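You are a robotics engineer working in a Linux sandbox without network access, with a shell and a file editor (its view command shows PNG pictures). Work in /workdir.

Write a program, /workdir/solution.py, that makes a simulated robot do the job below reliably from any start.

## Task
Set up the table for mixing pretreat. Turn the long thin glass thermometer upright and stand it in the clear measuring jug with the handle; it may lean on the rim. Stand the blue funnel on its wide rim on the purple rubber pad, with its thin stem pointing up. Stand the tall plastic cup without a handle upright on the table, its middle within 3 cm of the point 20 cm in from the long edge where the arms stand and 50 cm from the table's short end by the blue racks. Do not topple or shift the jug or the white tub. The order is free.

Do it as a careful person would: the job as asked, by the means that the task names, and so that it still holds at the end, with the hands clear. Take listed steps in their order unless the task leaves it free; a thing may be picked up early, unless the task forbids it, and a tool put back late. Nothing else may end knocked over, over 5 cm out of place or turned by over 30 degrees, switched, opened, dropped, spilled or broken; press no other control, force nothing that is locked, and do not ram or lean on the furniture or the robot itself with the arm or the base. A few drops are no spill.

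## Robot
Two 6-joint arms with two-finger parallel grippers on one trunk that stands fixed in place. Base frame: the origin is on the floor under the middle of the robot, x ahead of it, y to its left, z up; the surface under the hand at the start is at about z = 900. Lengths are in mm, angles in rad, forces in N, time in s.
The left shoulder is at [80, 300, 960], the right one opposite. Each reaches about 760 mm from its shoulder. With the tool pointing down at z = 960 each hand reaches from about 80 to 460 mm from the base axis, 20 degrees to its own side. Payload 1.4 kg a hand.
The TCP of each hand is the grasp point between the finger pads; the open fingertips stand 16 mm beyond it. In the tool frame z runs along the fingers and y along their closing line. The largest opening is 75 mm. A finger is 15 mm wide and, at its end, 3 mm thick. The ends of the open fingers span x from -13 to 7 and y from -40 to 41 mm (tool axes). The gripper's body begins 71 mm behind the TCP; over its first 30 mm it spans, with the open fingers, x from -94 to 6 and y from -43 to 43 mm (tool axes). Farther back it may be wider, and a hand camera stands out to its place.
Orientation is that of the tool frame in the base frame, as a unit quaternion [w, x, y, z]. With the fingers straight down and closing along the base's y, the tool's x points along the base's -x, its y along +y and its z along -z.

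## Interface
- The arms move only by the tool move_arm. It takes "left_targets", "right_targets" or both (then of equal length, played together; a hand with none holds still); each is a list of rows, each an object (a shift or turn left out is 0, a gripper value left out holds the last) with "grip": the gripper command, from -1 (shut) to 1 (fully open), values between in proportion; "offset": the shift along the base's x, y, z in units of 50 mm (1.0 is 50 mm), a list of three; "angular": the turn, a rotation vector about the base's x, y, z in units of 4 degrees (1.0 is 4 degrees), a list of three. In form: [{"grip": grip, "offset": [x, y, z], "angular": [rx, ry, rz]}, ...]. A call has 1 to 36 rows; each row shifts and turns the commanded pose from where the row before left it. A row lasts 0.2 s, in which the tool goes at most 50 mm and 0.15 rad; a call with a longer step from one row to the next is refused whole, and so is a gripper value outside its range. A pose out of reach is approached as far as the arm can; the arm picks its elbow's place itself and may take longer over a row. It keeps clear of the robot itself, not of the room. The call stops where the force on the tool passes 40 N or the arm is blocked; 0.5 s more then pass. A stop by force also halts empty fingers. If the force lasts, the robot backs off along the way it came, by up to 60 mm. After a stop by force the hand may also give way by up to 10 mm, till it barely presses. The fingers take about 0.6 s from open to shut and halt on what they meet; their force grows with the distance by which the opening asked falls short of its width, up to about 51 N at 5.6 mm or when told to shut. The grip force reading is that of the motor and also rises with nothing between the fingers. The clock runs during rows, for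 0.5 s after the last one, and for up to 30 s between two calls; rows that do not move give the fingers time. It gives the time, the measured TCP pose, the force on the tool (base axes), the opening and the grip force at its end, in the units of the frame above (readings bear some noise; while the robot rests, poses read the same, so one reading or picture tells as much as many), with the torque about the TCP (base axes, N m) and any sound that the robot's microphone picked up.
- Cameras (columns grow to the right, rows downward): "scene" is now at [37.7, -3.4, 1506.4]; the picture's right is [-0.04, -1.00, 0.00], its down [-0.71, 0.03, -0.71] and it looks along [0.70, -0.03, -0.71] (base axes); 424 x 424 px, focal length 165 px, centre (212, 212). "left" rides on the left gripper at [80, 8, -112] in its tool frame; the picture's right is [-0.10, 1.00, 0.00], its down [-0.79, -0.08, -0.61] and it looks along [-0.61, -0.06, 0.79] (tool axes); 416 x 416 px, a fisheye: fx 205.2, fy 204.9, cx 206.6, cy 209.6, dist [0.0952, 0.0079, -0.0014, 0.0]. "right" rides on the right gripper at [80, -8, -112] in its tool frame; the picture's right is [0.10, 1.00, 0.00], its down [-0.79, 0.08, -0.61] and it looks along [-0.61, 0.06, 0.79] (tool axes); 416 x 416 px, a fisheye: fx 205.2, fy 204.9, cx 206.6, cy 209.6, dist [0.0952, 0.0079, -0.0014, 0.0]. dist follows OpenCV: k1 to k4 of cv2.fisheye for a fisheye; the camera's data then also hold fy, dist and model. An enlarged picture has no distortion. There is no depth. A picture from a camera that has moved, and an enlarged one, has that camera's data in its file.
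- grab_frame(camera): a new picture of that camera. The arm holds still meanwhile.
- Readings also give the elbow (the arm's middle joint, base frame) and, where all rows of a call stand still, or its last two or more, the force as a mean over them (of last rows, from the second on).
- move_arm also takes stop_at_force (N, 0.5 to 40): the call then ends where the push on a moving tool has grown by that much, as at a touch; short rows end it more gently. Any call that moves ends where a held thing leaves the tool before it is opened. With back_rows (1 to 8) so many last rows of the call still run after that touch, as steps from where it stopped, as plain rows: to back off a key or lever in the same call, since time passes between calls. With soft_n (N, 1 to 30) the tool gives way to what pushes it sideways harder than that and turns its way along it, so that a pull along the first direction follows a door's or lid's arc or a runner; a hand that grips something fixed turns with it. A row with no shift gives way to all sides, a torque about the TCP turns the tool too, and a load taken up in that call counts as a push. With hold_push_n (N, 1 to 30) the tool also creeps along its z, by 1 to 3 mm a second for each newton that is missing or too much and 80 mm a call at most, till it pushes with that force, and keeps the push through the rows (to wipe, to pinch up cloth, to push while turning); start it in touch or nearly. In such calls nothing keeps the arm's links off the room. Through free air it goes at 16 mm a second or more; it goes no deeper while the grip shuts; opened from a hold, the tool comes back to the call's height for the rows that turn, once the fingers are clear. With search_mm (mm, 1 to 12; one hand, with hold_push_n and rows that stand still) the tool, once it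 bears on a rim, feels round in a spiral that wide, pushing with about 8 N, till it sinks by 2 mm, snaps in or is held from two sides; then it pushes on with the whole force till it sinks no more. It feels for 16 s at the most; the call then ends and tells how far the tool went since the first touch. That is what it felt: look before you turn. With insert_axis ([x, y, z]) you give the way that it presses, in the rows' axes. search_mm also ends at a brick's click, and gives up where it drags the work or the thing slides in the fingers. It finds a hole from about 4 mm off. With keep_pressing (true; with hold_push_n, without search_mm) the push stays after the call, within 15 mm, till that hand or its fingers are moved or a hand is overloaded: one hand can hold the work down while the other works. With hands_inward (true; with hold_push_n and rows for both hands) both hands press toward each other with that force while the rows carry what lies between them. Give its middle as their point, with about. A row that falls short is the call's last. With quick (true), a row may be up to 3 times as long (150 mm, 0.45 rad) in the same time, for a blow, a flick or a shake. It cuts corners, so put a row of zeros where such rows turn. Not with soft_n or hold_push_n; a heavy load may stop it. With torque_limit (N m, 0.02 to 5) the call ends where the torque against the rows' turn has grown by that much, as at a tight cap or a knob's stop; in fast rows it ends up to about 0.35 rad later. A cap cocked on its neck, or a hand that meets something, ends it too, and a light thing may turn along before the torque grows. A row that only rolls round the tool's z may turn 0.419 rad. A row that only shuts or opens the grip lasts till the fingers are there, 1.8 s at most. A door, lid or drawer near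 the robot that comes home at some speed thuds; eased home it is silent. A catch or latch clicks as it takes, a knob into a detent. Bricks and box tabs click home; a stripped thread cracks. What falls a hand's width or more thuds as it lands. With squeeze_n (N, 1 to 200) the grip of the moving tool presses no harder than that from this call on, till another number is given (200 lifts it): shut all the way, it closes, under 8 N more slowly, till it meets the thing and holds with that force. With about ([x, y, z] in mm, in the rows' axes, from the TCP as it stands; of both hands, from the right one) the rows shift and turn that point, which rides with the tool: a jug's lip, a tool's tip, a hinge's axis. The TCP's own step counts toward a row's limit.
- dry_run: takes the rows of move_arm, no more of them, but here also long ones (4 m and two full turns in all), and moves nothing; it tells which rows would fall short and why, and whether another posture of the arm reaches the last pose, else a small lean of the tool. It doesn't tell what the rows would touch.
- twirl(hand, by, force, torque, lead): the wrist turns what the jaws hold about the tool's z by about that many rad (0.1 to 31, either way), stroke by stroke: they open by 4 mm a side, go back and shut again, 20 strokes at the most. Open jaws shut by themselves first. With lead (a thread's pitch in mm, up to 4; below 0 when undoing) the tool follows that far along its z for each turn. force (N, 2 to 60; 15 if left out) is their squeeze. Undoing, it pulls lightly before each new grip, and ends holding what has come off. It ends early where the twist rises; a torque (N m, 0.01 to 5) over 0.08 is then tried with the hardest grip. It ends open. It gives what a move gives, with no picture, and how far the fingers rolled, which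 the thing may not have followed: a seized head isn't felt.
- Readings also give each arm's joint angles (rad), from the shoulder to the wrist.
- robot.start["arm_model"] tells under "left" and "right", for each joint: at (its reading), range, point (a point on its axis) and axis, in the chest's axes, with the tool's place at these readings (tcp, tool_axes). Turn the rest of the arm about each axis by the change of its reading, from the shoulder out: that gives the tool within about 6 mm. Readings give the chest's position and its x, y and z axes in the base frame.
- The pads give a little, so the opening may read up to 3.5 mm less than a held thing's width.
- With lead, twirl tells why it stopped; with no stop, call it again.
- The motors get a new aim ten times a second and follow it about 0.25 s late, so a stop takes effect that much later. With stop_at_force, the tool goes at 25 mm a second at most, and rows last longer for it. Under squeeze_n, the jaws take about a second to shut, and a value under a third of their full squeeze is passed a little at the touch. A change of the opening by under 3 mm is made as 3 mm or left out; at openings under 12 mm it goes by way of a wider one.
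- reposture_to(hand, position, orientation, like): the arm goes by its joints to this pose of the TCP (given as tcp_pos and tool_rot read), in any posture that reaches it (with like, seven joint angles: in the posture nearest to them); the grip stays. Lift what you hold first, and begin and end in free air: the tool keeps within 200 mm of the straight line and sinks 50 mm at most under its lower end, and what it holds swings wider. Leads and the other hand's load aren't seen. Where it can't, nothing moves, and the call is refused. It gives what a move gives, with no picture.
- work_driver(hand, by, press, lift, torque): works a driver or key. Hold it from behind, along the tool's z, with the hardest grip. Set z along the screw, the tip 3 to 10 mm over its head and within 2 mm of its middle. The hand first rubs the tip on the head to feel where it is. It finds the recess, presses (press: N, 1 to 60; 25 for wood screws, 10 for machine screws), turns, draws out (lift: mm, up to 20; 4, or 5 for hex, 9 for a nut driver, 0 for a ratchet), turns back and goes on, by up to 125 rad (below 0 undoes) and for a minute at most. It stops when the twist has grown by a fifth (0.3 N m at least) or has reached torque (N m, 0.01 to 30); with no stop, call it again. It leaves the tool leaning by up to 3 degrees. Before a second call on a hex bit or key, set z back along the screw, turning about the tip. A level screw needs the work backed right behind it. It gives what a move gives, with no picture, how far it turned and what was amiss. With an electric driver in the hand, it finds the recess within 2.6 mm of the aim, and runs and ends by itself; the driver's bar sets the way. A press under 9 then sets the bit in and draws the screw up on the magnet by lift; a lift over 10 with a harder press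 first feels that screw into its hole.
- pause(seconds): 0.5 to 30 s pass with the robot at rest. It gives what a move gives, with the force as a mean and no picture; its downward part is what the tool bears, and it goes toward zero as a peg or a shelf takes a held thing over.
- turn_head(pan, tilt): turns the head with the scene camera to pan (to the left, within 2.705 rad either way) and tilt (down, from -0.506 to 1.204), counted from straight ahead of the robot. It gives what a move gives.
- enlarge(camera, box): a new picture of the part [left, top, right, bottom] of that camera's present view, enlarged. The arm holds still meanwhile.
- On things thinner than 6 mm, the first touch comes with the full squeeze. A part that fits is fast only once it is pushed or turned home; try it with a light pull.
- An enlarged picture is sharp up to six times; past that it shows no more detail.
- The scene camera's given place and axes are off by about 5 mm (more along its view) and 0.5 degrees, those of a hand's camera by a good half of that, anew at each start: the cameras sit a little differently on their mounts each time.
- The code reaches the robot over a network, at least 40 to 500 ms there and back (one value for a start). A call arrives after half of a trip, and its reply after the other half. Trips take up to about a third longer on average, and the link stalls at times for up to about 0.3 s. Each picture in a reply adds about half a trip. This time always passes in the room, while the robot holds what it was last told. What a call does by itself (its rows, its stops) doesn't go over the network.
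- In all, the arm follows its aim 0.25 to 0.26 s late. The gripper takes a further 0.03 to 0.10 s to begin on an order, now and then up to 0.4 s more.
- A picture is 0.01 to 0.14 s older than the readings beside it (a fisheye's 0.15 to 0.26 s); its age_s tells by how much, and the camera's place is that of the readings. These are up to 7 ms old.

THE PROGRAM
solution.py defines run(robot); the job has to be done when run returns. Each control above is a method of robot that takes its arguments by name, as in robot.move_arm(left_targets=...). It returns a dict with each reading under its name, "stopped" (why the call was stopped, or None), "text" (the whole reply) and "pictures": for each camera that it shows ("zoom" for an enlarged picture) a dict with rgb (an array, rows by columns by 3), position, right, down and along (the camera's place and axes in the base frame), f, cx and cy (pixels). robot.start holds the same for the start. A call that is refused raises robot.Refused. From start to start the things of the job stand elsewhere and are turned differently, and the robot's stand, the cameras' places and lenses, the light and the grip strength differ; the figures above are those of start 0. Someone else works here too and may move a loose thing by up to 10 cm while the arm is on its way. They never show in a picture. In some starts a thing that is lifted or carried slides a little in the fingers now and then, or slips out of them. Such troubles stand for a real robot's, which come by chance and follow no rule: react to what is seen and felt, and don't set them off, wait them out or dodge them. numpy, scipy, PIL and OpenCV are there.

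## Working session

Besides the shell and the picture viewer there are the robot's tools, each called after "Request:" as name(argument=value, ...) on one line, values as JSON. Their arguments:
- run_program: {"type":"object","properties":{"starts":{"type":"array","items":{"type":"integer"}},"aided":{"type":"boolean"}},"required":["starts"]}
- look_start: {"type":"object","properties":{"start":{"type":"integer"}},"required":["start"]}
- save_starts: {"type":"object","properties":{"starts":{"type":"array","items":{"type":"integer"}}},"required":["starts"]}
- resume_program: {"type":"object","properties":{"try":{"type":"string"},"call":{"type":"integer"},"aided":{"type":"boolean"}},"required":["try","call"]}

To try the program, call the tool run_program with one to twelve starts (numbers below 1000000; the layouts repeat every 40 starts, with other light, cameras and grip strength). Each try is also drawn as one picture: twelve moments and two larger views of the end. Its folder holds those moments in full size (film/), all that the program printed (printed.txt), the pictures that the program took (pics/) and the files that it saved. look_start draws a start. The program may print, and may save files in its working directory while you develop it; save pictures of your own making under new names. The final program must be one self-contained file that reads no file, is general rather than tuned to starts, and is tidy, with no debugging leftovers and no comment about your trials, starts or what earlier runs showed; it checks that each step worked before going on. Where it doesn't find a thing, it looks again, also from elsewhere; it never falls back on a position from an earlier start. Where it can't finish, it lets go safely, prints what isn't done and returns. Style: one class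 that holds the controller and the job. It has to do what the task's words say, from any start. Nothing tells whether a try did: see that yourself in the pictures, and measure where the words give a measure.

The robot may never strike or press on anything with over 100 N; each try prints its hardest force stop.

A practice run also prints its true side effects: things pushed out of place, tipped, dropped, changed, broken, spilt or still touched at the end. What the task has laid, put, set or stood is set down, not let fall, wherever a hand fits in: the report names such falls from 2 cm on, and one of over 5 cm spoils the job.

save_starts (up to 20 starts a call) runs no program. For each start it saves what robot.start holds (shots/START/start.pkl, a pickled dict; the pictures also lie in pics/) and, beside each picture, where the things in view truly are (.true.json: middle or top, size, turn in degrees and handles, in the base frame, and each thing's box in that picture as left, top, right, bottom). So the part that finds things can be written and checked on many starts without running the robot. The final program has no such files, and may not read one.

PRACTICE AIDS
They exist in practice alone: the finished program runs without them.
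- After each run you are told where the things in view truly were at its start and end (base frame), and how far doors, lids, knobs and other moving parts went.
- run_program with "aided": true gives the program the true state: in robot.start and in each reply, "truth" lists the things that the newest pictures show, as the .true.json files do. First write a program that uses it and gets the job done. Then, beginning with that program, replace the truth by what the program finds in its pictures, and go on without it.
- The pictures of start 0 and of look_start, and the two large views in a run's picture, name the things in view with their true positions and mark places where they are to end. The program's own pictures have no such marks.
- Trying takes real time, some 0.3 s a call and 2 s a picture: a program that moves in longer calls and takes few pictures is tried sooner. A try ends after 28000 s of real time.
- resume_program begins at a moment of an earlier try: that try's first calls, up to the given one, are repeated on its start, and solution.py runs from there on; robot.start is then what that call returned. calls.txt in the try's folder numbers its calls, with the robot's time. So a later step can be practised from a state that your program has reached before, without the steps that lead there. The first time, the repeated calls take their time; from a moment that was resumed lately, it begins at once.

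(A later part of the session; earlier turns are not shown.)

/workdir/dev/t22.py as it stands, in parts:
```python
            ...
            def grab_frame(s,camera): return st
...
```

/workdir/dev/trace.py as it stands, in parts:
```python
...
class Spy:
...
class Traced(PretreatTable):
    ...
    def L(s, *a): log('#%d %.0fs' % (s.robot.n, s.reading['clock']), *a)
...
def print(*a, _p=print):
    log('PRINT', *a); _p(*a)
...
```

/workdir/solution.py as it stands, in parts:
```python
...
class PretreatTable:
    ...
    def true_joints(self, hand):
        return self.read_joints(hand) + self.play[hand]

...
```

View /workdir/dev/v6050.png

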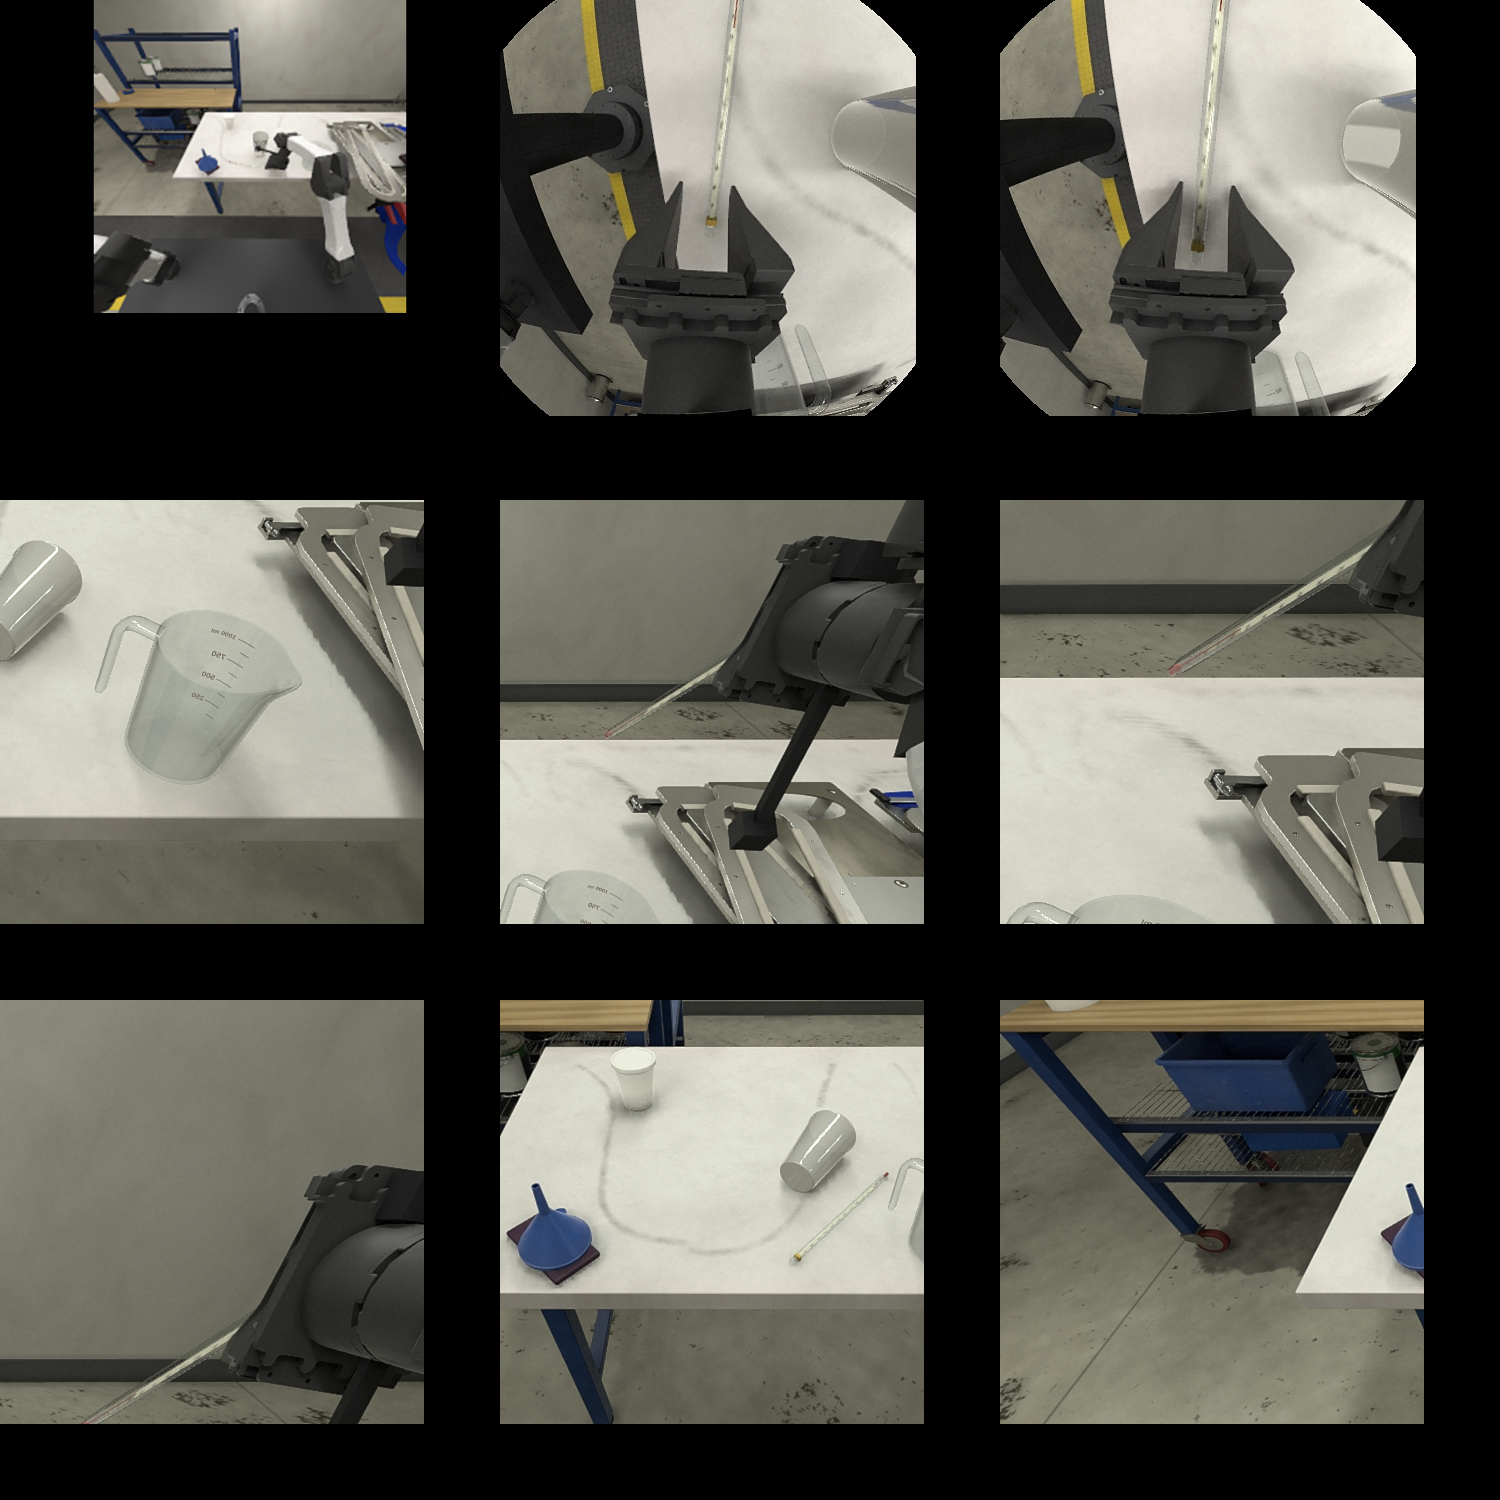

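```bash
cd /workdir; cat src/d_kin.py src/f_move.py; cat dev/trace.py
```

```text
    # ------------------------------------------------------------------ poses and kinematics

    @staticmethod
    def turn(axis, angle):
        """Poses (4 x 4) that turn about the x, y or z axis (0, 1 or 2)."""
        pose = np.tile(np.eye(4), (*np.shape(angle), 1, 1))
        i, j = (axis + 1) % 3, (axis + 2) % 3
        pose[..., i, i] = pose[..., j, j] = np.cos(angle)
        pose[..., j, i] = np.sin(angle)
        pose[..., i, j] = -pose[..., j, i]
        return pose

    @staticmethod
    def shift(offset):
        """Poses (4 x 4) that only shift."""
        pose = np.tile(np.eye(4), (*np.shape(offset)[:-1], 1, 1))
        pose[..., :3, 3] = offset
        return pose

    @staticmethod
    def apply(pose, points):
        return points @ np.swapaxes(pose[..., :3, :3], -1, -2) + pose[..., None, :3, 3]

    @staticmethod
    def mount(hand):
        """Where the arm's first axis meets the height of its shoulder."""
        return np.array([60.0, 300.0 * SIDE[hand], 960.0])

    @staticmethod
    def home(hand):
        return HOME * [SIDE[hand], 1, 1, 1, 1, 1]

    def bearing(self, hand, points):
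        offset = points - self.mount(hand)
        return np.arctan2(offset[..., 1], offset[..., 0])

    def remoteness(self, point):
        """How far the point is from the first axis of the nearer arm, and which arm that is."""
        return min((np.hypot(*(point - self.mount(hand))[:2]), hand) for hand in SIDE)

    def links(self, hand, q):
        """The poses of elbow, forearm's end, wrist centre and tool for these joint angles."""
        shoulder = self.shift(self.mount(hand)) @ self.turn(2, q[..., 0]) @ self.shift([20, 0, 0])
        elbow = shoulder @ self.turn(1, q[..., 1]) @ self.shift([0, 0, 264])
        forearm = elbow @ self.turn(1, q[..., 2]) @ self.shift([-60, 0, 245])
        wrist = forearm @ self.turn(1, q[..., 3]) @ self.shift([0, 0, 74])
        tool = wrist @ self.turn(0, q[..., 4]) @ self.turn(2, q[..., 5]) @ self.shift(WRIST_TO_TCP)
        return elbow, forearm, wrist, tool

    def tool_pose(self, hand, q):
        return self.links(hand, q)[-1]

    def joints_for(self, hand, pose):
        """Joint angles that give these tool poses; NaN where there are none."""
        wrist = pose[..., :3, 3] - pose[..., :3, :3] @ WRIST_TO_TCP
        base = self.bearing(hand, wrist)
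        local = self.turn(2, -base) @ pose
        pitch = (np.arctan2(local[..., 0, 2], local[..., 2, 2]) + np.pi / 4) % (2 * np.pi) - np.pi / 4
        wrist = wrist - self.mount(hand)
        out = np.hypot(wrist[..., 0], wrist[..., 1]) - 20 - 74 * np.sin(pitch)
        up = wrist[..., 2] - 74 * np.cos(pitch)
        forearm = np.hypot(60, 245)
        bend = np.arccos(np.clip((out ** 2 + up ** 2 - 264 ** 2 - forearm ** 2) / (2 * 264 * forearm), -1, 1))
        shoulder = np.arctan2(out, up) - np.arctan2(forearm * np.sin(bend), 264 + forearm * np.cos(bend))
        elbow = bend + np.arctan2(60, 245)
        q = np.stack([base, shoulder, elbow, pitch - shoulder - elbow, -np.arcsin(np.clip(local[..., 1, 2], -1, 1)),
                      np.arctan2(local[..., 1, 0], local[..., 1, 1])], -1)
        readings = q - self.play[hand]
        allowed = ((readings >= JOINT_LOW) & (readings <= JOINT_HIGH)).all(-1) & (bend > 0)
        return np.where(allowed[..., None], q, np.nan)

    @staticmethod
    def strain(q):
        """A cost for each joint that rises as it comes near a limit."""
        return 3 * np.maximum(1 - np.minimum(q - JOINT_LOW, JOINT_HIGH - q) / JOINT_RESERVE, 0) ** 1.5

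    def drawn_back(self, hand, pose, up, back):
        """The pose raised, and drawn back toward the arm's own axis."""
        return self.shift(up * UP - back * self.heading(self.bearing(hand, pose[..., :3, 3]))) @ pose

    # ------------------------------------------------------------------ keeping clear

    def cylinders_of(self, name, place):
        """A thing as upright cylinders (x, y, radius, bottom, top); a leaning thermometer overhangs to any side."""
        if name == 'pad':
            return np.array([(*(place[0] + k * place[1])[:2], 54, 0, place[0][2]) for k in (-42, 0, 42)])
        if self.stands(name, place):
            tiers = (105, 0), (115 + 35 * np.hypot(*place[1][:2]), TABLE_Z + 200)
            return np.array([(*place[0][:2], radius, bottom, TABLE_Z + ROD_LENGTH + 5) for radius, bottom in tiers])
        if name == 'rod':
            return np.array([(*(place[0] + k * place[1])[:2], 14, 0, TABLE_Z + 13) for k in np.linspace(8, 292, 11)])
        if name == 'jug' and self.handle is not None:
            return np.array([(*(place + k * way)[:2], radius, 0, place[2] + 147)
                             for k, radius in JUG_PARTS for way in self.handle])
        return np.array([(*place[:2], radius, 0, place[2] + top) for radius, top in ENVELOPE[name]])

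    def obstacles(self, scene, *skip):
        """The trunk, the press and a scene's things as cylinders; what doesn't show counts where it last was."""
        press = self.on_table(0, WORK_LENGTH + 9000)
        places = {**self.last_seen, **scene}
        things = [self.cylinders_of(name, place) for name, place in places.items() if name not in skip]
        return np.vstack([(0, 0, 70, 0, 1600), (*press[:2], 9000, 0, PRESS_TOP), *things])

    @staticmethod
    def body_balls(name):
        """A thing of the job as balls (x, y, z, radius) in its own frame."""
        if name == 'rod':
            return np.array([(x, 0, 0, 6) for x in np.linspace(5, ROD_LENGTH - 5, 15)])
        around = np.linspace(0, 2 * np.pi, 10, endpoint=False)
        rings = {'cup': [(28, 8, 8), (20, 60, 22), (24, 118, 25)], 'funnel': [(68, 8, 8), (30, 20, 18)]}[name]
        return np.array([(r * np.cos(a), r * np.sin(a), z, size) for r, z, size in rings for a in around])

    @staticmethod
    def gaps(centres, radii, cylinders):
        """The least distance of each set of balls from the cylinders; below zero where they overlap."""
        beside = np.hypot(centres[..., :1] - cylinders[:, 0], centres[..., 1:2] - cylinders[:, 1]) - cylinders[:, 2]
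        beyond = np.maximum(cylinders[:, 3] - centres[..., 2:], centres[..., 2:] - cylinders[:, 4])
        distance = np.hypot(np.maximum(beside, 0), np.maximum(beyond, 0)) + np.minimum(np.maximum(beside, beyond), 0)
        return (distance.min(-1) - radii).min(-1)

    def clearance(self, hand, q, cylinders, opening, load=None):
        """The least gap that arm, hand and load (balls in the tool frame) leave to the things and the table."""
        elbow, forearm, wrist, tool = self.links(hand, q)
        fingers = FINGER_BALLS + [0, opening / 2, 0, 0]
        balls = np.vstack([fingers, fingers * [1, -1, 1, 1], HAND_BALLS] + ([] if load is None else [load]))
        arm = [elbow + (forearm - elbow) * k for k in (0, 0.25, 0.5, 0.75, 1)] + [(forearm + wrist) / 2]
        centres = np.concatenate([self.apply(tool, balls[:, :3]), np.stack(arm, -3)[..., :3, 3]], -2)
        radii = np.append(balls[:, 3], [ARM_RADIUS] * len(arm))
        over_table = centres[..., 2] - radii - TABLE_Z + 5
        over_table[..., [0, 1, len(fingers), len(fingers) + 1]] += 30
        over_table[..., 2 * len(fingers) + len(HAND_BALLS):len(balls)] += 15
        return np.minimum(self.gaps(centres, radii, cylinders), over_table.min(-1))

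    def clearest(self, hand, paths, cylinders, opening, load=None):
        """The first of these paths (arrays of joint angles) that keeps well clear, else the best clear one, or None."""
        best, best_gap = None, -8.0
        for path in paths:
            if not np.isnan(path).any():
                gaps = self.clearance(hand, path, cylinders, opening, load)
                moves = np.diff(self.tool_pose(hand, path)[:, :3, 3], axis=0)
                travel = np.append(0, np.linalg.norm(moves, axis=1).cumsum())
                needed = np.minimum(np.minimum(gaps[0] + 0.1 * travel, gaps[-1] + 0.1 * (travel[-1] - travel)) - 4, 22)
                if (gaps >= needed).all():
                    return path
                if gaps.min() > 4 and (gaps - needed).min() > best_gap:
                    best, best_gap = path, (gaps - needed).min()
        return best

    @staticmethod
    def through(stops, step):
        """Points at most about one step apart on the straight lines through the stops."""
        legs = [np.linspace(a, b, int(np.nan_to_num(np.abs((b - a) / step).max())) + 2)[1:]
                for a, b in zip(stops, stops[1:])]
        return np.vstack([stops[0], *legs])

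    def free_path(self, hand, start, end, cylinders, opening, load=None):
        """Joint angles from start to end, by way of higher poses where the direct way isn't clear."""
        def escapes(q):
            pose = self.tool_pose(hand, q)
            ways = [self.joints_for(hand, self.drawn_back(hand, pose, up, back))
                    for up, back in ((50, 20), (100, 50), (30, 90), (170, 90), (100, 0))]
            return [[]] + [[way] for way in ways if not np.isnan(way[0])]

        def length(stops):
            return (np.abs(np.diff(stops, axis=0)) * JOINT_SWAY).sum() + 0.2 * len(stops)

        high = [np.array([base, *shape, *wrist]) for base in (start[0], end[0], start[0] + 0.5, start[0] - 0.5)
                for shape in (HOME[1:4], LOOKOUT, (0.3, 0.6, 1.2), (0.2, 0.9, 0.6))
                for wrist in (start[4:], end[4:])]
        middles = [[]] + [[q] for q in high] + [[q, np.append(end[0], q[1:])] for q in high[:8]]
        options = [[start, *a, *b, *c, end] for a, b, c in itertools.product(escapes(start), middles, escapes(end))]
        options.sort(key=length)
        return self.clearest(hand, (self.through(stops, 0.04) for stops in options), cylinders, opening, load)

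    def low_path(self, hand, start, end, cylinders, load):
        """Joint angles from start to end that keep the load low and well over the table, in case it slips; or None."""
        def risk(q):
            middle = self.apply(self.tool_pose(hand, q), load[:, :3]).mean(-2)
            height = middle[..., 2] - TABLE_Z
            overhang = np.maximum(80 + height / 2 - self.edge_gap(middle), 0)
            tight = np.maximum(55 - self.clearance(hand, q, cylinders, 10, load), 0)
            return 0.3 + (height / 100) ** 2 + (overhang / 30) ** 2 + (tight / 8) ** 2 + self.strain(q).sum(-1)

        def toil(bends):
            """The path's squared steps, weighed by their risk, and how that sum changes with each bend."""
            q = guess + tents @ bends.reshape(-1, 6)
            risks, moves = risk(q + 1e-4 * np.eye(7, 6, -1)[:, None]), np.diff(q, axis=0) * JOINT_SWAY
            weights, squares = risks[0, 1:] + risks[0, :-1], (moves ** 2).sum(1)
            slopes = ((risks[1:] - risks[0]).T[1:-1] / 1e-4 * (squares[1:] + squares[:-1])[:, None]
                      - 2 * JOINT_SWAY * np.diff(weights[:, None] * moves, axis=0))
            return weights @ squares, (tents[1:-1].T @ slopes).ravel()

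        if np.isnan([start, end]).any():
            return None
        plain = self.free_path(hand, start, end, cylinders, 10, load)
        guess = self.through([start, end], 0.04) if plain is None else plain
        tents = np.maximum(1 - np.abs(np.linspace(0, 12, len(guess))[:, None] - np.arange(1, 12)), 0)
        fit = minimize(toil, np.zeros(6 * tents.shape[1]), jac=True, method='L-BFGS-B', options={'maxiter': 100})
        low, high = JOINT_LOW + self.play[hand], JOINT_HIGH + self.play[hand]
        bent = self.through(np.clip(guess + tents @ fit.x.reshape(-1, 6), low, high), 0.04)
        return self.clearest(hand, [path for path in (bent, plain) if path is not None], cylinders, 10, load)

    def level_path(self, hand, start, end, cylinders, load):
        """Joint angles between two poses that differ by a turn about the vertical: as low and short as is clear."""
        a, b = start[:3, 3], end[:3, 3]
        turned = end[:3, :3] @ start[:3, :3].T
        twist = np.arctan2(turned[1, 0], turned[0, 0]) - self.bearing(hand, b) + self.bearing(hand, a)
        roll = self.joints_for(hand, start)[5] - self.joints_for(hand, end)[5]
        twist = (twist - roll + np.pi) % (2 * np.pi) - np.pi + roll

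        def path(up, via):
            level = max(a[2], b[2]) + up
            over_a, over_b = (self.drawn_back(hand, pose, level - pose[2, 3], 0.5 * (level - pose[2, 3]))[:3, 3]
                              for pose in (start, end))
            middle = [] if via is None else [(*via[:2], level, twist / 2)]
            stops = np.array([(*a, 0), (*over_a, 0), *middle, (*over_b, twist), (*b, twist)])
            track = self.through(stops, np.array([15, 15, 15, 0.06]))
            angles = self.bearing(hand, track[:, :3]) - self.bearing(hand, a) + track[:, 3]
            return self.joints_for(hand, self.shift(track[:, :3]) @ self.turn(2, angles) @ self.shift(-a) @ start)

        vias = sorted(self.grid(70, 50), key=lambda p: np.linalg.norm((p - a)[:2]) + np.linalg.norm((p - b)[:2]))
        paths = (path(up, via) for up in (0, 13, 25, 50, 80, 125, 150) for via in [None, *vias[:50]])
        return self.clearest(hand, paths, cylinders, 10, load)

    def grid(self, margin, step):
        """Points on the free part of the table that one of the hands comes near."""
        points = self.on_table(*np.meshgrid(np.arange(margin, TABLE_DEPTH - margin, step),
                                            np.arange(margin, WORK_LENGTH - margin, step))).reshape(-1, 3)
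        return points[np.min([np.linalg.norm(points - self.mount(hand), axis=1) for hand in SIDE], axis=0) < 700]

    # ------------------------------------------------------------------ moving

    def read_pose(self, hand):
        w, x, y, z = self.reading[hand + '_tool_rot']
        pose = self.shift(self.reading[hand + '_tcp_pos'])
        pose[:3, :3] = Rotation.from_quat([x, y, z, w]).as_matrix()
        return pose

    def read_joints(self, hand):
        a, mirror = self.reading[hand + '_joint angles'], -SIDE[hand]
        return np.array([mirror * a[0], a[1], a[3], a[4], mirror * (a[5] - np.pi / 2), mirror * a[6]])

    def true_joints(self, hand):
        return self.read_joints(hand) + self.play[hand]

    def true_pose(self, hand):
        return self.tool_pose(hand, self.true_joints(hand))

    @staticmethod
    def steps(poses):
        """The shifts and the turns (rotation vectors) from each pose to the next."""
        turns = Rotation.from_matrix(poses[1:, :3, :3] @ np.swapaxes(poses[:-1, :3, :3], 1, 2))
        return np.diff(poses[:, :3, 3], axis=0), turns.as_rotvec()

    def between(self, a, b, share):
        """The pose that lies this share of the way from a to b."""
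        (offset,), (twist,) = self.steps(np.array([a, b]))
        pose = self.shift(a[:3, 3] + share * offset)
        pose[:3, :3] = Rotation.from_rotvec(share * twist).as_matrix() @ a[:3, :3]
        return pose

    def send(self, hand, rows, **options):
        self.reading = self.robot.move_arm(**{hand + '_targets': rows}, **options)
        if self.reading['stopped'] or 'out of reach' in self.reading['text']:
            self.aim[hand] = self.read_pose(hand)
            raise self.Trouble(f"the {hand} arm stopped: {self.reading['stopped'] or 'out of reach'}")

    def command(self, hand, poses, pace):
        """Leads the commanded pose through these poses, with a soft start and end, at that share of the top speed."""
        poses = np.array([self.aim[hand], *poses])
        offsets, twists = self.steps(poses)
        lengths = np.maximum(np.linalg.norm(offsets, axis=1) / 50, np.linalg.norm(twists, axis=1) / 0.15) + 1e-9
        marks = np.append(0, lengths.cumsum())
        count = int(1.35 * marks[-1] / pace) + 1
        times = np.linspace(0, 1, count + 1)
        progress = times - 0.33 * np.sin(2 * np.pi * times) / (2 * np.pi)
        at = np.interp(marks[-1] * progress, marks, np.arange(len(poses)))
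        legs = np.minimum(at.astype(int), len(poses) - 2)
        stops = np.array([self.between(poses[k], poses[k + 1], t - k) for k, t in zip(legs, at)])
        rows = [{'offset': (offset / 50).tolist(), 'angular': (np.degrees(twist) / 4).tolist()}
                for offset, twist in zip(*self.steps(stops))]
        self.aim[hand] = poses[-1]
        for first in range(0, count, 36):
            self.send(hand, rows[first:first + 36])

    def follow(self, hand, path, pace):
        """Moves along a path of true joint angles, leading the joints by a part of what friction holds them back."""
        if path is None:
            raise self.Trouble(f'no clear way for the {hand} arm')
        lead, aims = np.zeros(6), []
        for before, q in zip(path, path[1:]):
            lead = np.clip(lead + q - before, -0.6 * JOINT_FRICTION, 0.6 * JOINT_FRICTION)
            aims.append(np.clip(q - self.play[hand] + lead, JOINT_LOW - 0.02, JOINT_HIGH + 0.02))
        self.command(hand, self.tool_pose(hand, np.array(aims)), pace)

    def reachable(self, hand, pose):
        return not np.isnan(self.joints_for(hand, pose)[0])

    def attainable(self, hand, pose):
        """The pose or, where it lies just beyond the arm, one close by that the arm gets to."""
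        for back in (0, 3, -3, 6, -6, 10, -10, 15, -15):
            if self.reachable(hand, self.drawn_back(hand, pose, 0, back)):
                return self.drawn_back(hand, pose, 0, back)
        raise self.Trouble(f'a pose is beyond the {hand} arm')

    def slide(self, hand, pose, pace=0.25):
        """Moves the tool straight to a true pose nearby."""
        start, pose = self.true_pose(hand), self.attainable(hand, pose)
        path = self.joints_for(hand, np.array([self.between(start, pose, share) for share in np.linspace(0.1, 1, 10)]))
        self.follow(hand, np.vstack([self.true_joints(hand), path[~np.isnan(path[:, 0])]]), pace)

    def settle(self, hand, pose, tolerance=2.0, tries=4):
        """Moves to a true pose nearby, and nudges each joint that friction leaves short of it."""
        pose = self.attainable(hand, pose)
        self.slide(hand, pose)
        wanted = self.joints_for(hand, pose)
        for _ in range(tries):
            if np.linalg.norm((self.true_pose(hand) - pose)[:3, 3]) < tolerance:
                break
            short = wanted - self.true_joints(hand)
            short -= FLEX * short[2] * np.clip(2.5 - 2.5 * wanted[2], 0, 1)
            aim = np.nan_to_num(self.joints_for(hand, self.aim[hand]) - self.read_joints(hand))
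            way = np.sign(short) * (np.abs(short) > 0.0012)
            lead = np.where(way != 0, short + way * np.maximum(aim * way, 0.6 * JOINT_FRICTION), aim)
            aims = np.clip(self.read_joints(hand) + lead, JOINT_LOW - 0.02, JOINT_HIGH + 0.02)
            self.command(hand, [self.tool_pose(hand, aims)], 0.25)

    def open_to(self, hand, opening):
        self.send(hand, [{'grip': 2 * opening / MAX_OPENING - 1}, {}], squeeze_n=200)

    def shut(self, hand, force):
        self.send(hand, [{'grip': -1}] + [{}] * 6, squeeze_n=force)

    def width(self, hand):
        return self.reading[hand + '_width']

    def fix_aim(self, hand):
        """Commands the pose that the hand is at outright, so that the commanded pose is known again."""
        pose = self.tool_pose(hand, self.read_joints(hand))
        x, y, z, w = Rotation.from_matrix(pose[:3, :3]).as_quat()
        self.reading = self.robot.reposture_to(hand=hand, position=pose[:3, 3].tolist(), orientation=[w, x, y, z])
        self.aim[hand] = pose

    def empty_path(self, hand, end):
        """Joint angles that take the empty hand from where it is to that posture, or None."""
        return self.free_path(hand, self.true_joints(hand), end, self.obstacles(self.scene), self.width(hand))

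    def go_home(self, hand):
        """Takes the empty hand up and out of the way."""
        path = self.empty_path(hand, self.home(hand))
        if path is None:
            q = self.true_joints(hand)
            back = self.joints_for(hand, self.drawn_back(hand, self.true_pose(hand), 50, 50))
            path = self.through([q, q if np.isnan(back[0]) else back, np.append(q[0], HOME[1:]), self.home(hand)], 0.04)
        self.follow(hand, path, 0.9)
        self.fix_aim(hand)

    def wake(self):
        """Folds both arms back from the table and swings them out of the scene camera's view."""
        for hand in SIDE:
            self.open_to(hand, 20)
            pose = self.read_pose(hand)
            if pose[2, 3] < 1000:
                self.command(hand, [self.drawn_back(hand, pose, 10, 45)], 0.6)
            start = self.read_joints(hand)
            shapes = [np.array([start[0], *shape, 0, 0]) for shape in (*FOLDED, HOME[1:4])]
            self.follow(hand, self.through([start, *shapes, self.home(hand)], 0.04), 0.9)
            self.fix_aim(hand)



import pickle, copy, time as _time
_STATES = []
np.set_printoptions(precision=1, suppress=True, linewidth=200)
_LOG = []; _VIEWS = []
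def log(*a): _LOG.append(' '.join(str(x) for x in a))
class Spy:
    def __init__(s, r): s._r = r; s.n = 0; s.truth = {}
    def __getattr__(s, k):
        v = getattr(s._r, k)
        if k in ('start', 'Refused'): return v
        def f(**kw):
            s.n += 1; o = v(**kw)
            if o.get('truth'): s.truth.update({t['name']: t for t in o['truth']})
            return o
        return f
NAMES = {'cup': 'plastic cup', 'funnel': 'funnel', 'rod': 'lab thermometer', 'jug': 'measuring jug', 'pad': 'rubber pad'}
_JOINTS = []
class Traced(PretreatTable):
    fits = []
    def command(s, h, poses, pace):
        q0 = s.read_joints(h); super().command(h, poses, pace); p = s.play[h]; s.play[h] = 0 * p; _JOINTS.append((s.robot.n, h, q0, s.joints_for(h, s.aim[h]), s.read_joints(h), s.reading[h + '_contact_force'], s.width(h))); s.play[h] = p
    def tr(s, n):
        t = s.robot.truth.get(NAMES[n]); return '' if t is None else 'TRUE %s y%s t%s z%s' % (t['centre'], t.get('yaw'), t.get('tilt'), t.get('foot_top_z'))
    def L(s, *a): log('#%d %.0fs' % (s.robot.n, s.reading['clock']), *a)
    def survey(s):
        super().survey(); s.L('SURVEY', {k: (v if isinstance(v, np.ndarray) else np.hstack([v[0], 100 * v[1]])).round().astype(int).tolist() for k, v in s.scene.items()}, [n for n in TASKS if s.is_done(n)])
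    def make(s, t):
        g = t['grip']; s.L('MAKE', t['name'], t['hand'], 'cost %.1f tilt %.0f' % (t['cost'], np.degrees(np.arcsin(-g[2, 2]))), g[:3, 3], 'to', np.hstack(t['place'])); super().make(t)
    def draw_nearer(s, t):
        s.L('SWEEP', t['name'], t['hand'], t['side'], 'worth %.0f' % (t['worth'] / 70), 'D %.0f' % np.hypot(*(s.scene[t['name']] - s.mount(t['hand']))[:2])); super().draw_nearer(t)
    def view_from(s, h, b):
        v = super().view_from(h, b); s.L('  gauge', h, np.degrees(s.play[h]), (np.array(s.fit[1]) * 100).round()); return v
    def revise(s, t):
        a = t['number']; super().revise(t); s.L('  REVISE', a, t['number'], 'cost %.1f' % t['cost'])
    def best_fit(s, view, outlines, starts, model, *a):
        x, m = super().best_fit(view, outlines, starts, model, *a); s.fit = x, m; s.fits.append((x, m))
        _VIEWS.append((s.robot.n, (view['rgb'] - 12).clip(0, 255).astype(np.uint8), view['hidden'], np.vstack([s.project(v, p) for v, p, _ in model(x, x)]))); return x, m
    def fit_marks(s, view, marks, spread, *a):
        x, lee, m = super().fit_marks(view, marks, spread, *a); s.fit = x, m; s.seen = m
        if view['dist'] is None: _VIEWS.append((s.robot.n, (view['rgb'] - 12).clip(0, 255).astype(np.uint8), view['hidden'], s.project(view, np.vstack([marks(x), marks(0 * x)]))))
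        return x, lee, m
    def sight_upright(s, h, n, d):
        a = s.true_pose(h); r = super().sight_upright(h, n, d); x, m = s.fit
        s.L('  sight', np.degrees(s.strayed(h, x[:6])), x[6:], (np.array(m) * 100).round(), 'tcp moves', (s.tool_pose(h, s.read_joints(h) + s.strayed(h, x[:6])) - a)[:3, 3], s.tr(n)); return r
    def sight_rod(s, h, d):
        a = s.true_pose(h); r = super().sight_rod(h, d); x, m = s.fit
        p = s.play[h] if r is None else r[0]; s.L('  sight', np.degrees(p), 'NONE' if r is None else (r[1][0] - s.scene['rod'][0])[:2], s.seen, (np.array(m) * 100).round(), 'tcp moves', (s.tool_pose(h, s.read_joints(h) + p) - a)[:3, 3], s.tr('rod')); return r
    def sight_held(s, h, n, g):
        s.fits = []; r = super().sight_held(h, n, g); f = s.true_pose(h) @ np.linalg.inv(g if r is None else r)
        s.L('  held', *[np.r_[x[:3], np.degrees(x[3:]), 100 * m[0]].round().astype(int) for x, m in s.fits], r is not None, 'foot', f[:3, 3], 'tilt %.0f' % np.degrees(np.arccos(f[2, 2])), 'w', s.width(h), s.tr(n)); return r
    def sight_again(s, n, h):
        a = s.scene[n]; r = super().sight_again(n, h); s.L('  %s at' % n, s.scene[n][:2], s.scene[n][:2] - a[:2], s.tr(n)); return r
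    def sight_swing(s, h, g):
        r = super().sight_swing(h, g); s.L('  swing %.0f' % np.degrees(r), s.tr('rod')); return r
    def lay_swung(s, t):
        s.L('  LAY SWUNG'); r = super().lay_swung(t); s.L('  laid', r); return r
    def rake(s, t):
        s.L('  RAKE', t['raked']); super().rake(t); s.L('  raked to', s.scene[t['raked']])
    def sight_held_rod(s, h, g, j):
        r = super().sight_held_rod(h, g, j); x, m = s.fit; f = s.true_pose(h) @ np.linalg.inv(r[0])
        s.L('  rod', x[:3], np.degrees(x[3:]), r[1], 'end-jug', f[:3, 3] - s.scene['jug'], 'way', f[:2, 0] * 100, 'mid', f[:3, 3] + 150 * f[:3, 0], s.tr('rod')[:27]); return r
    def settle(s, h, p, *a):
        n = s.robot.n; super().settle(h, p, *a); s.L('    settle', p[:3, 3], 'err', (s.true_pose(h) - p)[:3, 3], 'calls', s.robot.n - n, )
    def touch_down(s, h, p):
        n = s.robot.n; r = super().touch_down(h, p); s.L('    touch', r, p[:3, 3], 'err', (s.true_pose(h) - p)[:3, 3], 'calls', s.robot.n - n); return r
    def shut(s, h, f):
        super().shut(h, f); s.L('  shut w', s.width(h), s.reading[h + '_gripper_force'])
    def hand_view(s, h):
        v = super().hand_view(h); _STATES.append((s.robot.n, h, dict(v, rgb=v['rgb'].astype(np.float16)), copy.deepcopy({k: getattr(s, k) for k in ('scene', 'play', 'corner', 'inward')}), {k: x for k, x in s.reading.items() if k != 'pictures'})); return v
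    def recover(s, t):
        s.L('RECOVER', s.reading['stopped'], [l for l in s.reading['text'].split('\n') if 'reach' in l]); super().recover(t)
def print(*a, _p=print):
    log('PRINT', *a); _p(*a)
def run(robot, job=None):
    try: (job or Traced.run)(Traced(Spy(robot)))
    finally:
        open('log.txt', 'w').write('\n'.join(_LOG) + '\n'); pickle.dump(_VIEWS, open('views.pkl', 'wb')); pickle.dump(_JOINTS, open('joints.pkl', 'wb')); pickle.dump(_STATES, open('states.pkl', 'wb'))
```

```bash
cd /workdir; cat dev/build.sh dev/hook_swing.py; cat > dev/hook_carry.py <<'EOF'

_CARRIES = []
class Done(Exception): pass
class Hooked(Traced):
    def carry_path(s, t, scene):
        s.last_path = super().carry_path(t, scene); return s.last_path
    def carry(s, t):
        q0 = s.true_joints(t['hand'])
        super().carry(t)
        _CARRIES.append(dict(t=copy.deepcopy(t), path=s.last_path, q0=q0, scene=copy.deepcopy(s.scene), play=copy.deepcopy(s.play), corner=s.corner, inward=s.inward, handle=s.handle, n=s.robot.n))
        pickle.dump(_CARRIES, open('carries.pkl', 'wb'))
    def recover(s, t):
        s.L('STOP'); raise Done()
def run(robot):
    try: Hooked(Spy(robot)).run()
    except Done: pass
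    finally:
        open('log.txt', 'w').write('\n'.join(_LOG) + '\n'); pickle.dump(_JOINTS, open('joints.pkl', 'wb'))
EOF
sh dev/build.sh dev/trace.py dev/hook_carry.py; tail -5 solution.py
```

```text
cd /workdir; cat src/a_head.py src/b_optics.py src/c_find.py src/d_kin.py src/e_plan.py src/f_move.py src/g_look.py src/h_job.py > dev/job.py; cat dev/job.py "$@" > solution.py; python3 -m py_compile solution.py


_carry, _swing = Traced.carry, Traced.sight_swing
def _induced(s, t):
    if not (s.stands(t['name'], t['place']) and not getattr(s, 'induced', False)):
        return _carry(s, t)
    s.induced = True; h = t['hand']; end = s.joints_for(h, s.key_poses('rod', h, t['to'], t['grip'], True)[2]); cyl = s.obstacles(s.scene, 'rod')
    best = None
    for a in np.radians([40, 32, 25]):
        frames = (s.shift(s.grid(40, 40))[:, None] @ s.turn(2, np.arange(24) * np.pi / 12) @ s.shift([-200, 0, 5])).reshape(-1, 4, 4)
        b = s.body_balls('rod'); c = s.apply(frames, b[:, :3]); frames = frames[np.minimum(s.gaps(c, b[:, 3], cyl), s.edge_gap(c).min(1)) > 20]
        g = s.swung(t['grip'], a)
        P = np.array([s.shift(30 * UP) @ t['grip'], s.shift(3 * UP) @ t['grip'], s.shift(3 * UP) @ s.swung(t['grip'], a / 2), s.shift(3 * UP) @ g, s.shift(30 * UP) @ g])
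        q = s.joints_for(h, frames @ P[:, None]); e = s.effort(h, q, cyl, 10)
        if e.min() < 12: best = a, q[:, e.argmin()]; break
    if best is None:
        s.fake = 0.6; s.L('  raised FAKE'); return _carry(s, t)
    a, q = best; s.L('  raised by', np.degrees(a))
    p0 = s.low_path(h, s.true_joints(h), q[0], cyl, s.load('rod', t['grip'])); s.follow(h, p0, 0.6)
    s.follow(h, s.through(q, 0.04), 0.25)
    s.robot.grab_frame(camera='scene'); s.L('  now', s.tr('rod'))
    path = s.low_path(h, s.true_joints(h), end, cyl, s.load('rod', s.swung(t['grip'], a)))
    s.follow(h, path, 0.6); t['way back'] = np.vstack([path[::-1], q[::-1], p0[::-1]])
def _faked(s, h, g):
    r = _swing(s, h, g); f = getattr(s, 'fake', 0); s.fake = 0; return f or r
Traced.carry, Traced.sight_swing = _induced, _faked
def run(robot):
    try: Hooked(Spy(robot)).run()
    except Done: pass
    finally:
        open('log.txt', 'w').write('\n'.join(_LOG) + '\n'); pickle.dump(_JOINTS, open('joints.pkl', 'wb'))
```

Request:
run_program(starts=[6050])

```text
start 6050: the program ran to its end; ended at 169 s after 97 calls; force stops 0; side effects: none; picture: runs/070_start6050/film.png
truly, at the start (base frame, mm): lab thermometer middle [523.0, -5.0, 905.0], turned -102.0 degrees; measuring jug middle [549.0, -348.0, 972.0], turned 50.0 degrees; funnel middle [680.0, 41.0, 962.0], turned -13.0 degrees; rubber pad middle [542.0, 270.0, 906.0], turned 46.0 degrees; plastic cup middle [697.0, 187.0, 970.0], turned -107.0 degrees; white table far end top [830.0, -70.0, 900.0], turned 0.0 degrees; white ink tub middle [955.0, 176.0, 954.0], turned 102.0 degrees
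truly, at the end (base frame, mm): lab thermometer middle [488.0, -7.0, 906.0], turned -98.0 degrees; measuring jug middle [549.0, -348.0, 972.0], turned 50.0 degrees; funnel middle [550.0, 263.0, 974.0], turned 7.0 degrees; rubber pad middle [542.0, 270.0, 906.0], turned 46.0 degrees; plastic cup middle [654.0, -53.0, 970.0], turned -145.0 degrees; white ink tub middle [955.0, 176.0, 954.0], turned 102.0 degrees
Moving the rod: the right arm stopped: stopped in row 7 (right hand): the held thing left the tool; the commanded pose is now the measured one
```

```bash
cd /workdir; cat > solution.py <<'EOF'
def run(robot):
    r = robot.start
    print({k: v for k, v in r.items() if k.startswith('right') or k in ('clock', 'stopped')})
    print(r.get('text'))
    robot.grab_frame(camera='right'); robot.enlarge(camera='scene', box=[170, 100, 370, 300])
EOF
```

```text
(no output)
```

Request:
resume_program(try="069_start6050", call=95)

```text
start 6050: the program ran to its end; ended at 165 s after 2 calls; force stops 0; side effects: thermometer is still touched; picture: runs/071_start6050/film.png
truly, at the start (base frame, mm): lab thermometer middle [523.0, -5.0, 905.0], turned -102.0 degrees; measuring jug middle [549.0, -348.0, 972.0], turned 50.0 degrees; funnel middle [680.0, 41.0, 962.0], turned -13.0 degrees; rubber pad middle [542.0, 270.0, 906.0], turned 46.0 degrees; plastic cup middle [697.0, 187.0, 970.0], turned -107.0 degrees; white table far end top [830.0, -70.0, 900.0], turned 0.0 degrees; white ink tub middle [955.0, 176.0, 954.0], turned 102.0 degrees
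truly, at the end (base frame, mm): lab thermometer middle [512.0, -8.0, 933.0], turned -101.0 degrees; measuring jug middle [549.0, -348.0, 972.0], turned 50.0 degrees; funnel middle [548.0, 263.0, 974.0], turned 7.0 degrees; rubber pad middle [542.0, 270.0, 906.0], turned 46.0 degrees; plastic cup middle [653.0, -55.0, 970.0], turned -152.0 degrees; white ink tub middle [955.0, 176.0, 954.0], turned 102.0 degrees
{'stopped': None, 'clock': 164.3, 'right_tcp_pos': [491.9, -78.8, 952.3], 'right_tool_rot': [-0.077, 0.736, 0.666, 0.098], 'right_contact_force': [4.7, 0.8, -0.5], 'right_torque': [-0.02, -0.03, 0.01], 'right_width': 10.0, 'right_gripper_force': 28.7, 'right_joint angles': [0.318, 0.658, 0.0, 1.124, 1.239, 1.351, 2.002], 'right_elbow': [232.0, -243.0, 1169.0], "right joints allow a turn about the tool's z of": [0.0, -1.222]}
clock: 164.3
left_tcp_pos: [162.4, 584.6, 1283.3]
left_tool_rot: [0.461, -0.472, 0.677, 0.326]
left_contact_force: [-0.2, -0.1, 0.8]
left_torque: [0.03, 0.02, 0.01]
left_width: 28.5
left_gripper_force: 0.0
left_joint angles: [-1.223, -0.307, 0.0, 1.206, 1.042, 1.573, -0.007]
left_elbow: [40.1, 243.8, 1212.0]
right_tcp_pos: [491.9, -78.8, 952.3]
right_tool_rot: [-0.077, 0.736, 0.666, 0.098]
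right_contact_force: [4.7, 0.8, -0.5]
right_torque: [-0.02, -0.03, 0.01]
right_width: 10.0
right_gripper_force: 28.7
right_joint angles: [0.318, 0.658, 0.0, 1.124, 1.239, 1.351, 2.002]
right_elbow: [232.0, -243.0, 1169.0]
right joints allow a turn about the tool's z of: [0.0, -1.222]
chest position: [-0.1, 0.1, 960.0]
chest axes: [[1.0, 0.0, 0.0], [0.0, 1.0, 0.0], [0.0, 0.0, 1.0]]
head pan, tilt: [0.002, 0.808]
```

Request:
resume_program(try="069_start6050", call=96)

```text
start 6050: the program ran to its end; ended at 173 s after 2 calls; force stops 0; side effects: plastic cup tipped; thermometer is still touched; picture: runs/072_start6050/film.png
truly, at the start (base frame, mm): lab thermometer middle [523.0, -5.0, 905.0], turned -102.0 degrees; measuring jug middle [549.0, -348.0, 972.0], turned 50.0 degrees; funnel middle [680.0, 41.0, 962.0], turned -13.0 degrees; rubber pad middle [542.0, 270.0, 906.0], turned 46.0 degrees; plastic cup middle [697.0, 187.0, 970.0], turned -107.0 degrees; white table far end top [830.0, -70.0, 900.0], turned 0.0 degrees; white ink tub middle [955.0, 176.0, 954.0], turned 102.0 degrees
truly, at the end (base frame, mm): lab thermometer middle [631.0, -365.0, 1251.0], turned 180.0 degrees; measuring jug middle [549.0, -348.0, 972.0], turned 50.0 degrees; funnel middle [548.0, 263.0, 974.0], turned 7.0 degrees; rubber pad middle [542.0, 270.0, 906.0], turned 46.0 degrees; plastic cup middle [738.0, -218.0, 941.0], turned 36.0 degrees; white table far end top [830.0, -70.0, 900.0], turned 0.0 degrees; white ink tub middle [955.0, 176.0, 954.0], turned 102.0 degrees; sleeve hoop middle [577.0, -654.0, 989.0], turned -16.0 degrees; sleeve hoop middle [593.0, -660.0, 974.0], turned 0.0 degrees
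{'stopped': None, 'clock': 172.9, 'right_tcp_pos': [535.2, -358.8, 1315.0], 'right_tool_rot': [0.645, 0.148, 0.749, -0.005], 'right_contact_force': [3.8, 0.8, 3.2], 'right_torque': [-0.01, -0.06, -0.05], 'right_width': 7.8, 'right_gripper_force': 22.9, 'right_joint angles': [-0.11, 0.195, 0.0, 0.827, 0.716, 1.662, 0.202], 'right_elbow': [131.0, -308.0, 1219.0], "right joints allow a turn about the tool's z of": [1.745, -2.269]}
clock: 172.9
left_tcp_pos: [162.4, 584.6, 1283.3]
left_tool_rot: [0.461, -0.472, 0.677, 0.326]
left_contact_force: [-0.2, -0.1, 0.8]
left_torque: [0.03, 0.02, 0.01]
left_width: 28.5
left_gripper_force: 0.0
left_joint angles: [-1.223, -0.307, 0.0, 1.206, 1.042, 1.573, -0.007]
left_elbow: [40.1, 243.8, 1212.0]
right_tcp_pos: [535.2, -358.8, 1315.0]
right_tool_rot: [0.645, 0.148, 0.749, -0.005]
right_contact_force: [3.8, 0.8, 3.2]
right_torque: [-0.01, -0.06, -0.05]
right_width: 7.8
right_gripper_force: 22.9
right_joint angles: [-0.11, 0.195, 0.0, 0.827, 0.716, 1.662, 0.202]
right_elbow: [131.0, -308.0, 1219.0]
right joints allow a turn about the tool's z of: [1.745, -2.269]
chest position: [-0.1, 0.1, 960.0]
chest axes: [[1.0, 0.0, 0.0], [0.0, 1.0, 0.0], [0.0, 0.0, 1.0]]
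head pan, tilt: [0.002, 0.808]
```

```bash
cd /workdir; cp clean_067.py solution.py; ls -t runs | head -4
```

```text
072_start6050
071_start6050
070_start6050
069_start6050
```

```bash
cd /workdir; cat runs/070_start6050/log.txt | cut -c1-260 | tail -22; sed -n 1,40p dev/t58.py
```

```text
#57 102s     settle [ 695.6  137.1 1039.9] err [-0.3 -0.4 -0.7] calls 4
#58 105s   shut w 5.2 25.5
#61 108s     settle [ 684.   140.1 1069.9] err [-0.9  1.7  0. ] calls 3
#62 108s   held [ 3  0  2 -1  2 45] [ 0 -2  2 -1  1 50] True foot [700.5 190.8 934.5] tilt 2 w 5.2 
#64 115s   held [ 2  1 -2 -1  0 52] [ 2  1 -2 -1  0 52] True foot [660.  -50.8 934.6] tilt 2 w 4.8 
#66 118s     settle [ 617.4  -87.7 1053.2] err [ 3.2 -0.1 -8. ] calls 2
#67 120s     touch True [ 617.4  -87.7 1039.2] err [1.9 0.9 9.5] calls 1
#72 126s     settle [ 611.   -75.6 1081.8] err [0.2 0.7 8.2] calls 3
#77 133s SURVEY {'pad': [551, 260, 912, 72, 69, 0], 'rod': [564, 138, 905, -20, -98, 0], 'funnel': [551, 256, 912], 'cup': [662, -58, 900], 'jug': [550, -362, 900], 'tub': [964, 170, 900]} ['cup', 'funnel']
#77 133s MAKE rod right cost 6.0 tilt 77 [207.9   0.   12.6] to [ 549.9 -362.1  900.     0.     0.     1. ]
#81 145s   sight [-0.4  1.9 -2.3  1.6  1.3  4.6] [-3.8  6.9] ['yellow'] [69.] tcp moves [ 4.  -5.1  5.8] 
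#81 145s   REVISE 140 176 cost 5.7
#84 148s   sight [-0.4  2.  -2.4  1.6  1.2  4.3] [-0.3 -2.4] ['yellow'] [73.] tcp moves [-0.2  0.5 -0.2] 
#86 150s     settle [503.6 -90.3 957.6] err [-0.6  0.2 -2.3] calls 2
#87 150s   sight [-0.4  2.  -2.5  1.7  1.3  4.4] [0.6 2.2] ['yellow'] [67.] tcp moves [-0.  -0.2 -0.2] 
#90 154s     settle [513.2 -83.9 931.6] err [0.9 0.4 0.3] calls 3
#93 159s     touch True [513.2 -83.9 917.6] err [ 1.  -0.1 -2.2] calls 3
#94 159s   sight [-0.4  1.2 -1.6  0.8  1.2  5.1] [-1.3  3.7] ['yellow'] [69.] tcp moves [ 0.8 -0.6  0.7] 
#95 163s   shut w 10.0 28.8
#96 166s     settle [501.1 -85.4 947.6] err [-0.  -1.6 -4.6] calls 1
PRINT Moving the rod: the right arm stopped: stopped in row 7 (right hand): the held thing left the tool; the commanded pose is now the measured one
#97 169s STOP
exec(open('dev/t56.py').read().split("def one(seed)")[0])
def get(seed):
    J=make(seed%40); d,t=pickle.load(open('/tmp/sw_%d.pkl'%seed,'rb')); J.__dict__.update(d); return J,t
def one(seed):
    J,t=get(seed)
    h,g=t['hand'],t['grip']; q0=J.joints_for(h,J.key_poses('rod',h,t['to'],g,True)[2]); o=[]
    cyl=J.obstacles(J.scene,'rod')
    for s in (20,45,70,95):
        t0=time.time(); sw=np.radians(s); load=J.load('rod',J.swung(g,sw)); r='NO'
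        ds=J.descents(h,g,sw); r='NO%d'%len(ds)
        for k,(frame,lg,q) in enumerate(ds):
            p=J.low_path_(h,q0,q[0],cyl,load)
            if p is not None:
                F=J.tool_pose(h,q[0])@np.linalg.inv(J.swung(g,sw)); r='k%d z%d b%d e%d'%(k,F[2,3]-900,np.degrees(np.arcsin(F[2,0])),J.edge_gap(frame[:3,3]+150*frame[:3,0])); break
        o.append('%d:%s %.0fs'%(s,r,time.time()-t0))
    return '%d %s at%d t%d | '%(seed,h[0],g[0,3],np.degrees(np.arctan2(-g[2,2],g[0,2])))+' | '.join(o)
if __name__=='__main__':
    with Pool(2) as p:
        for r in p.imap(one,range(int(sys.argv[1]),int(sys.argv[2]))): print(r,flush=True)
```

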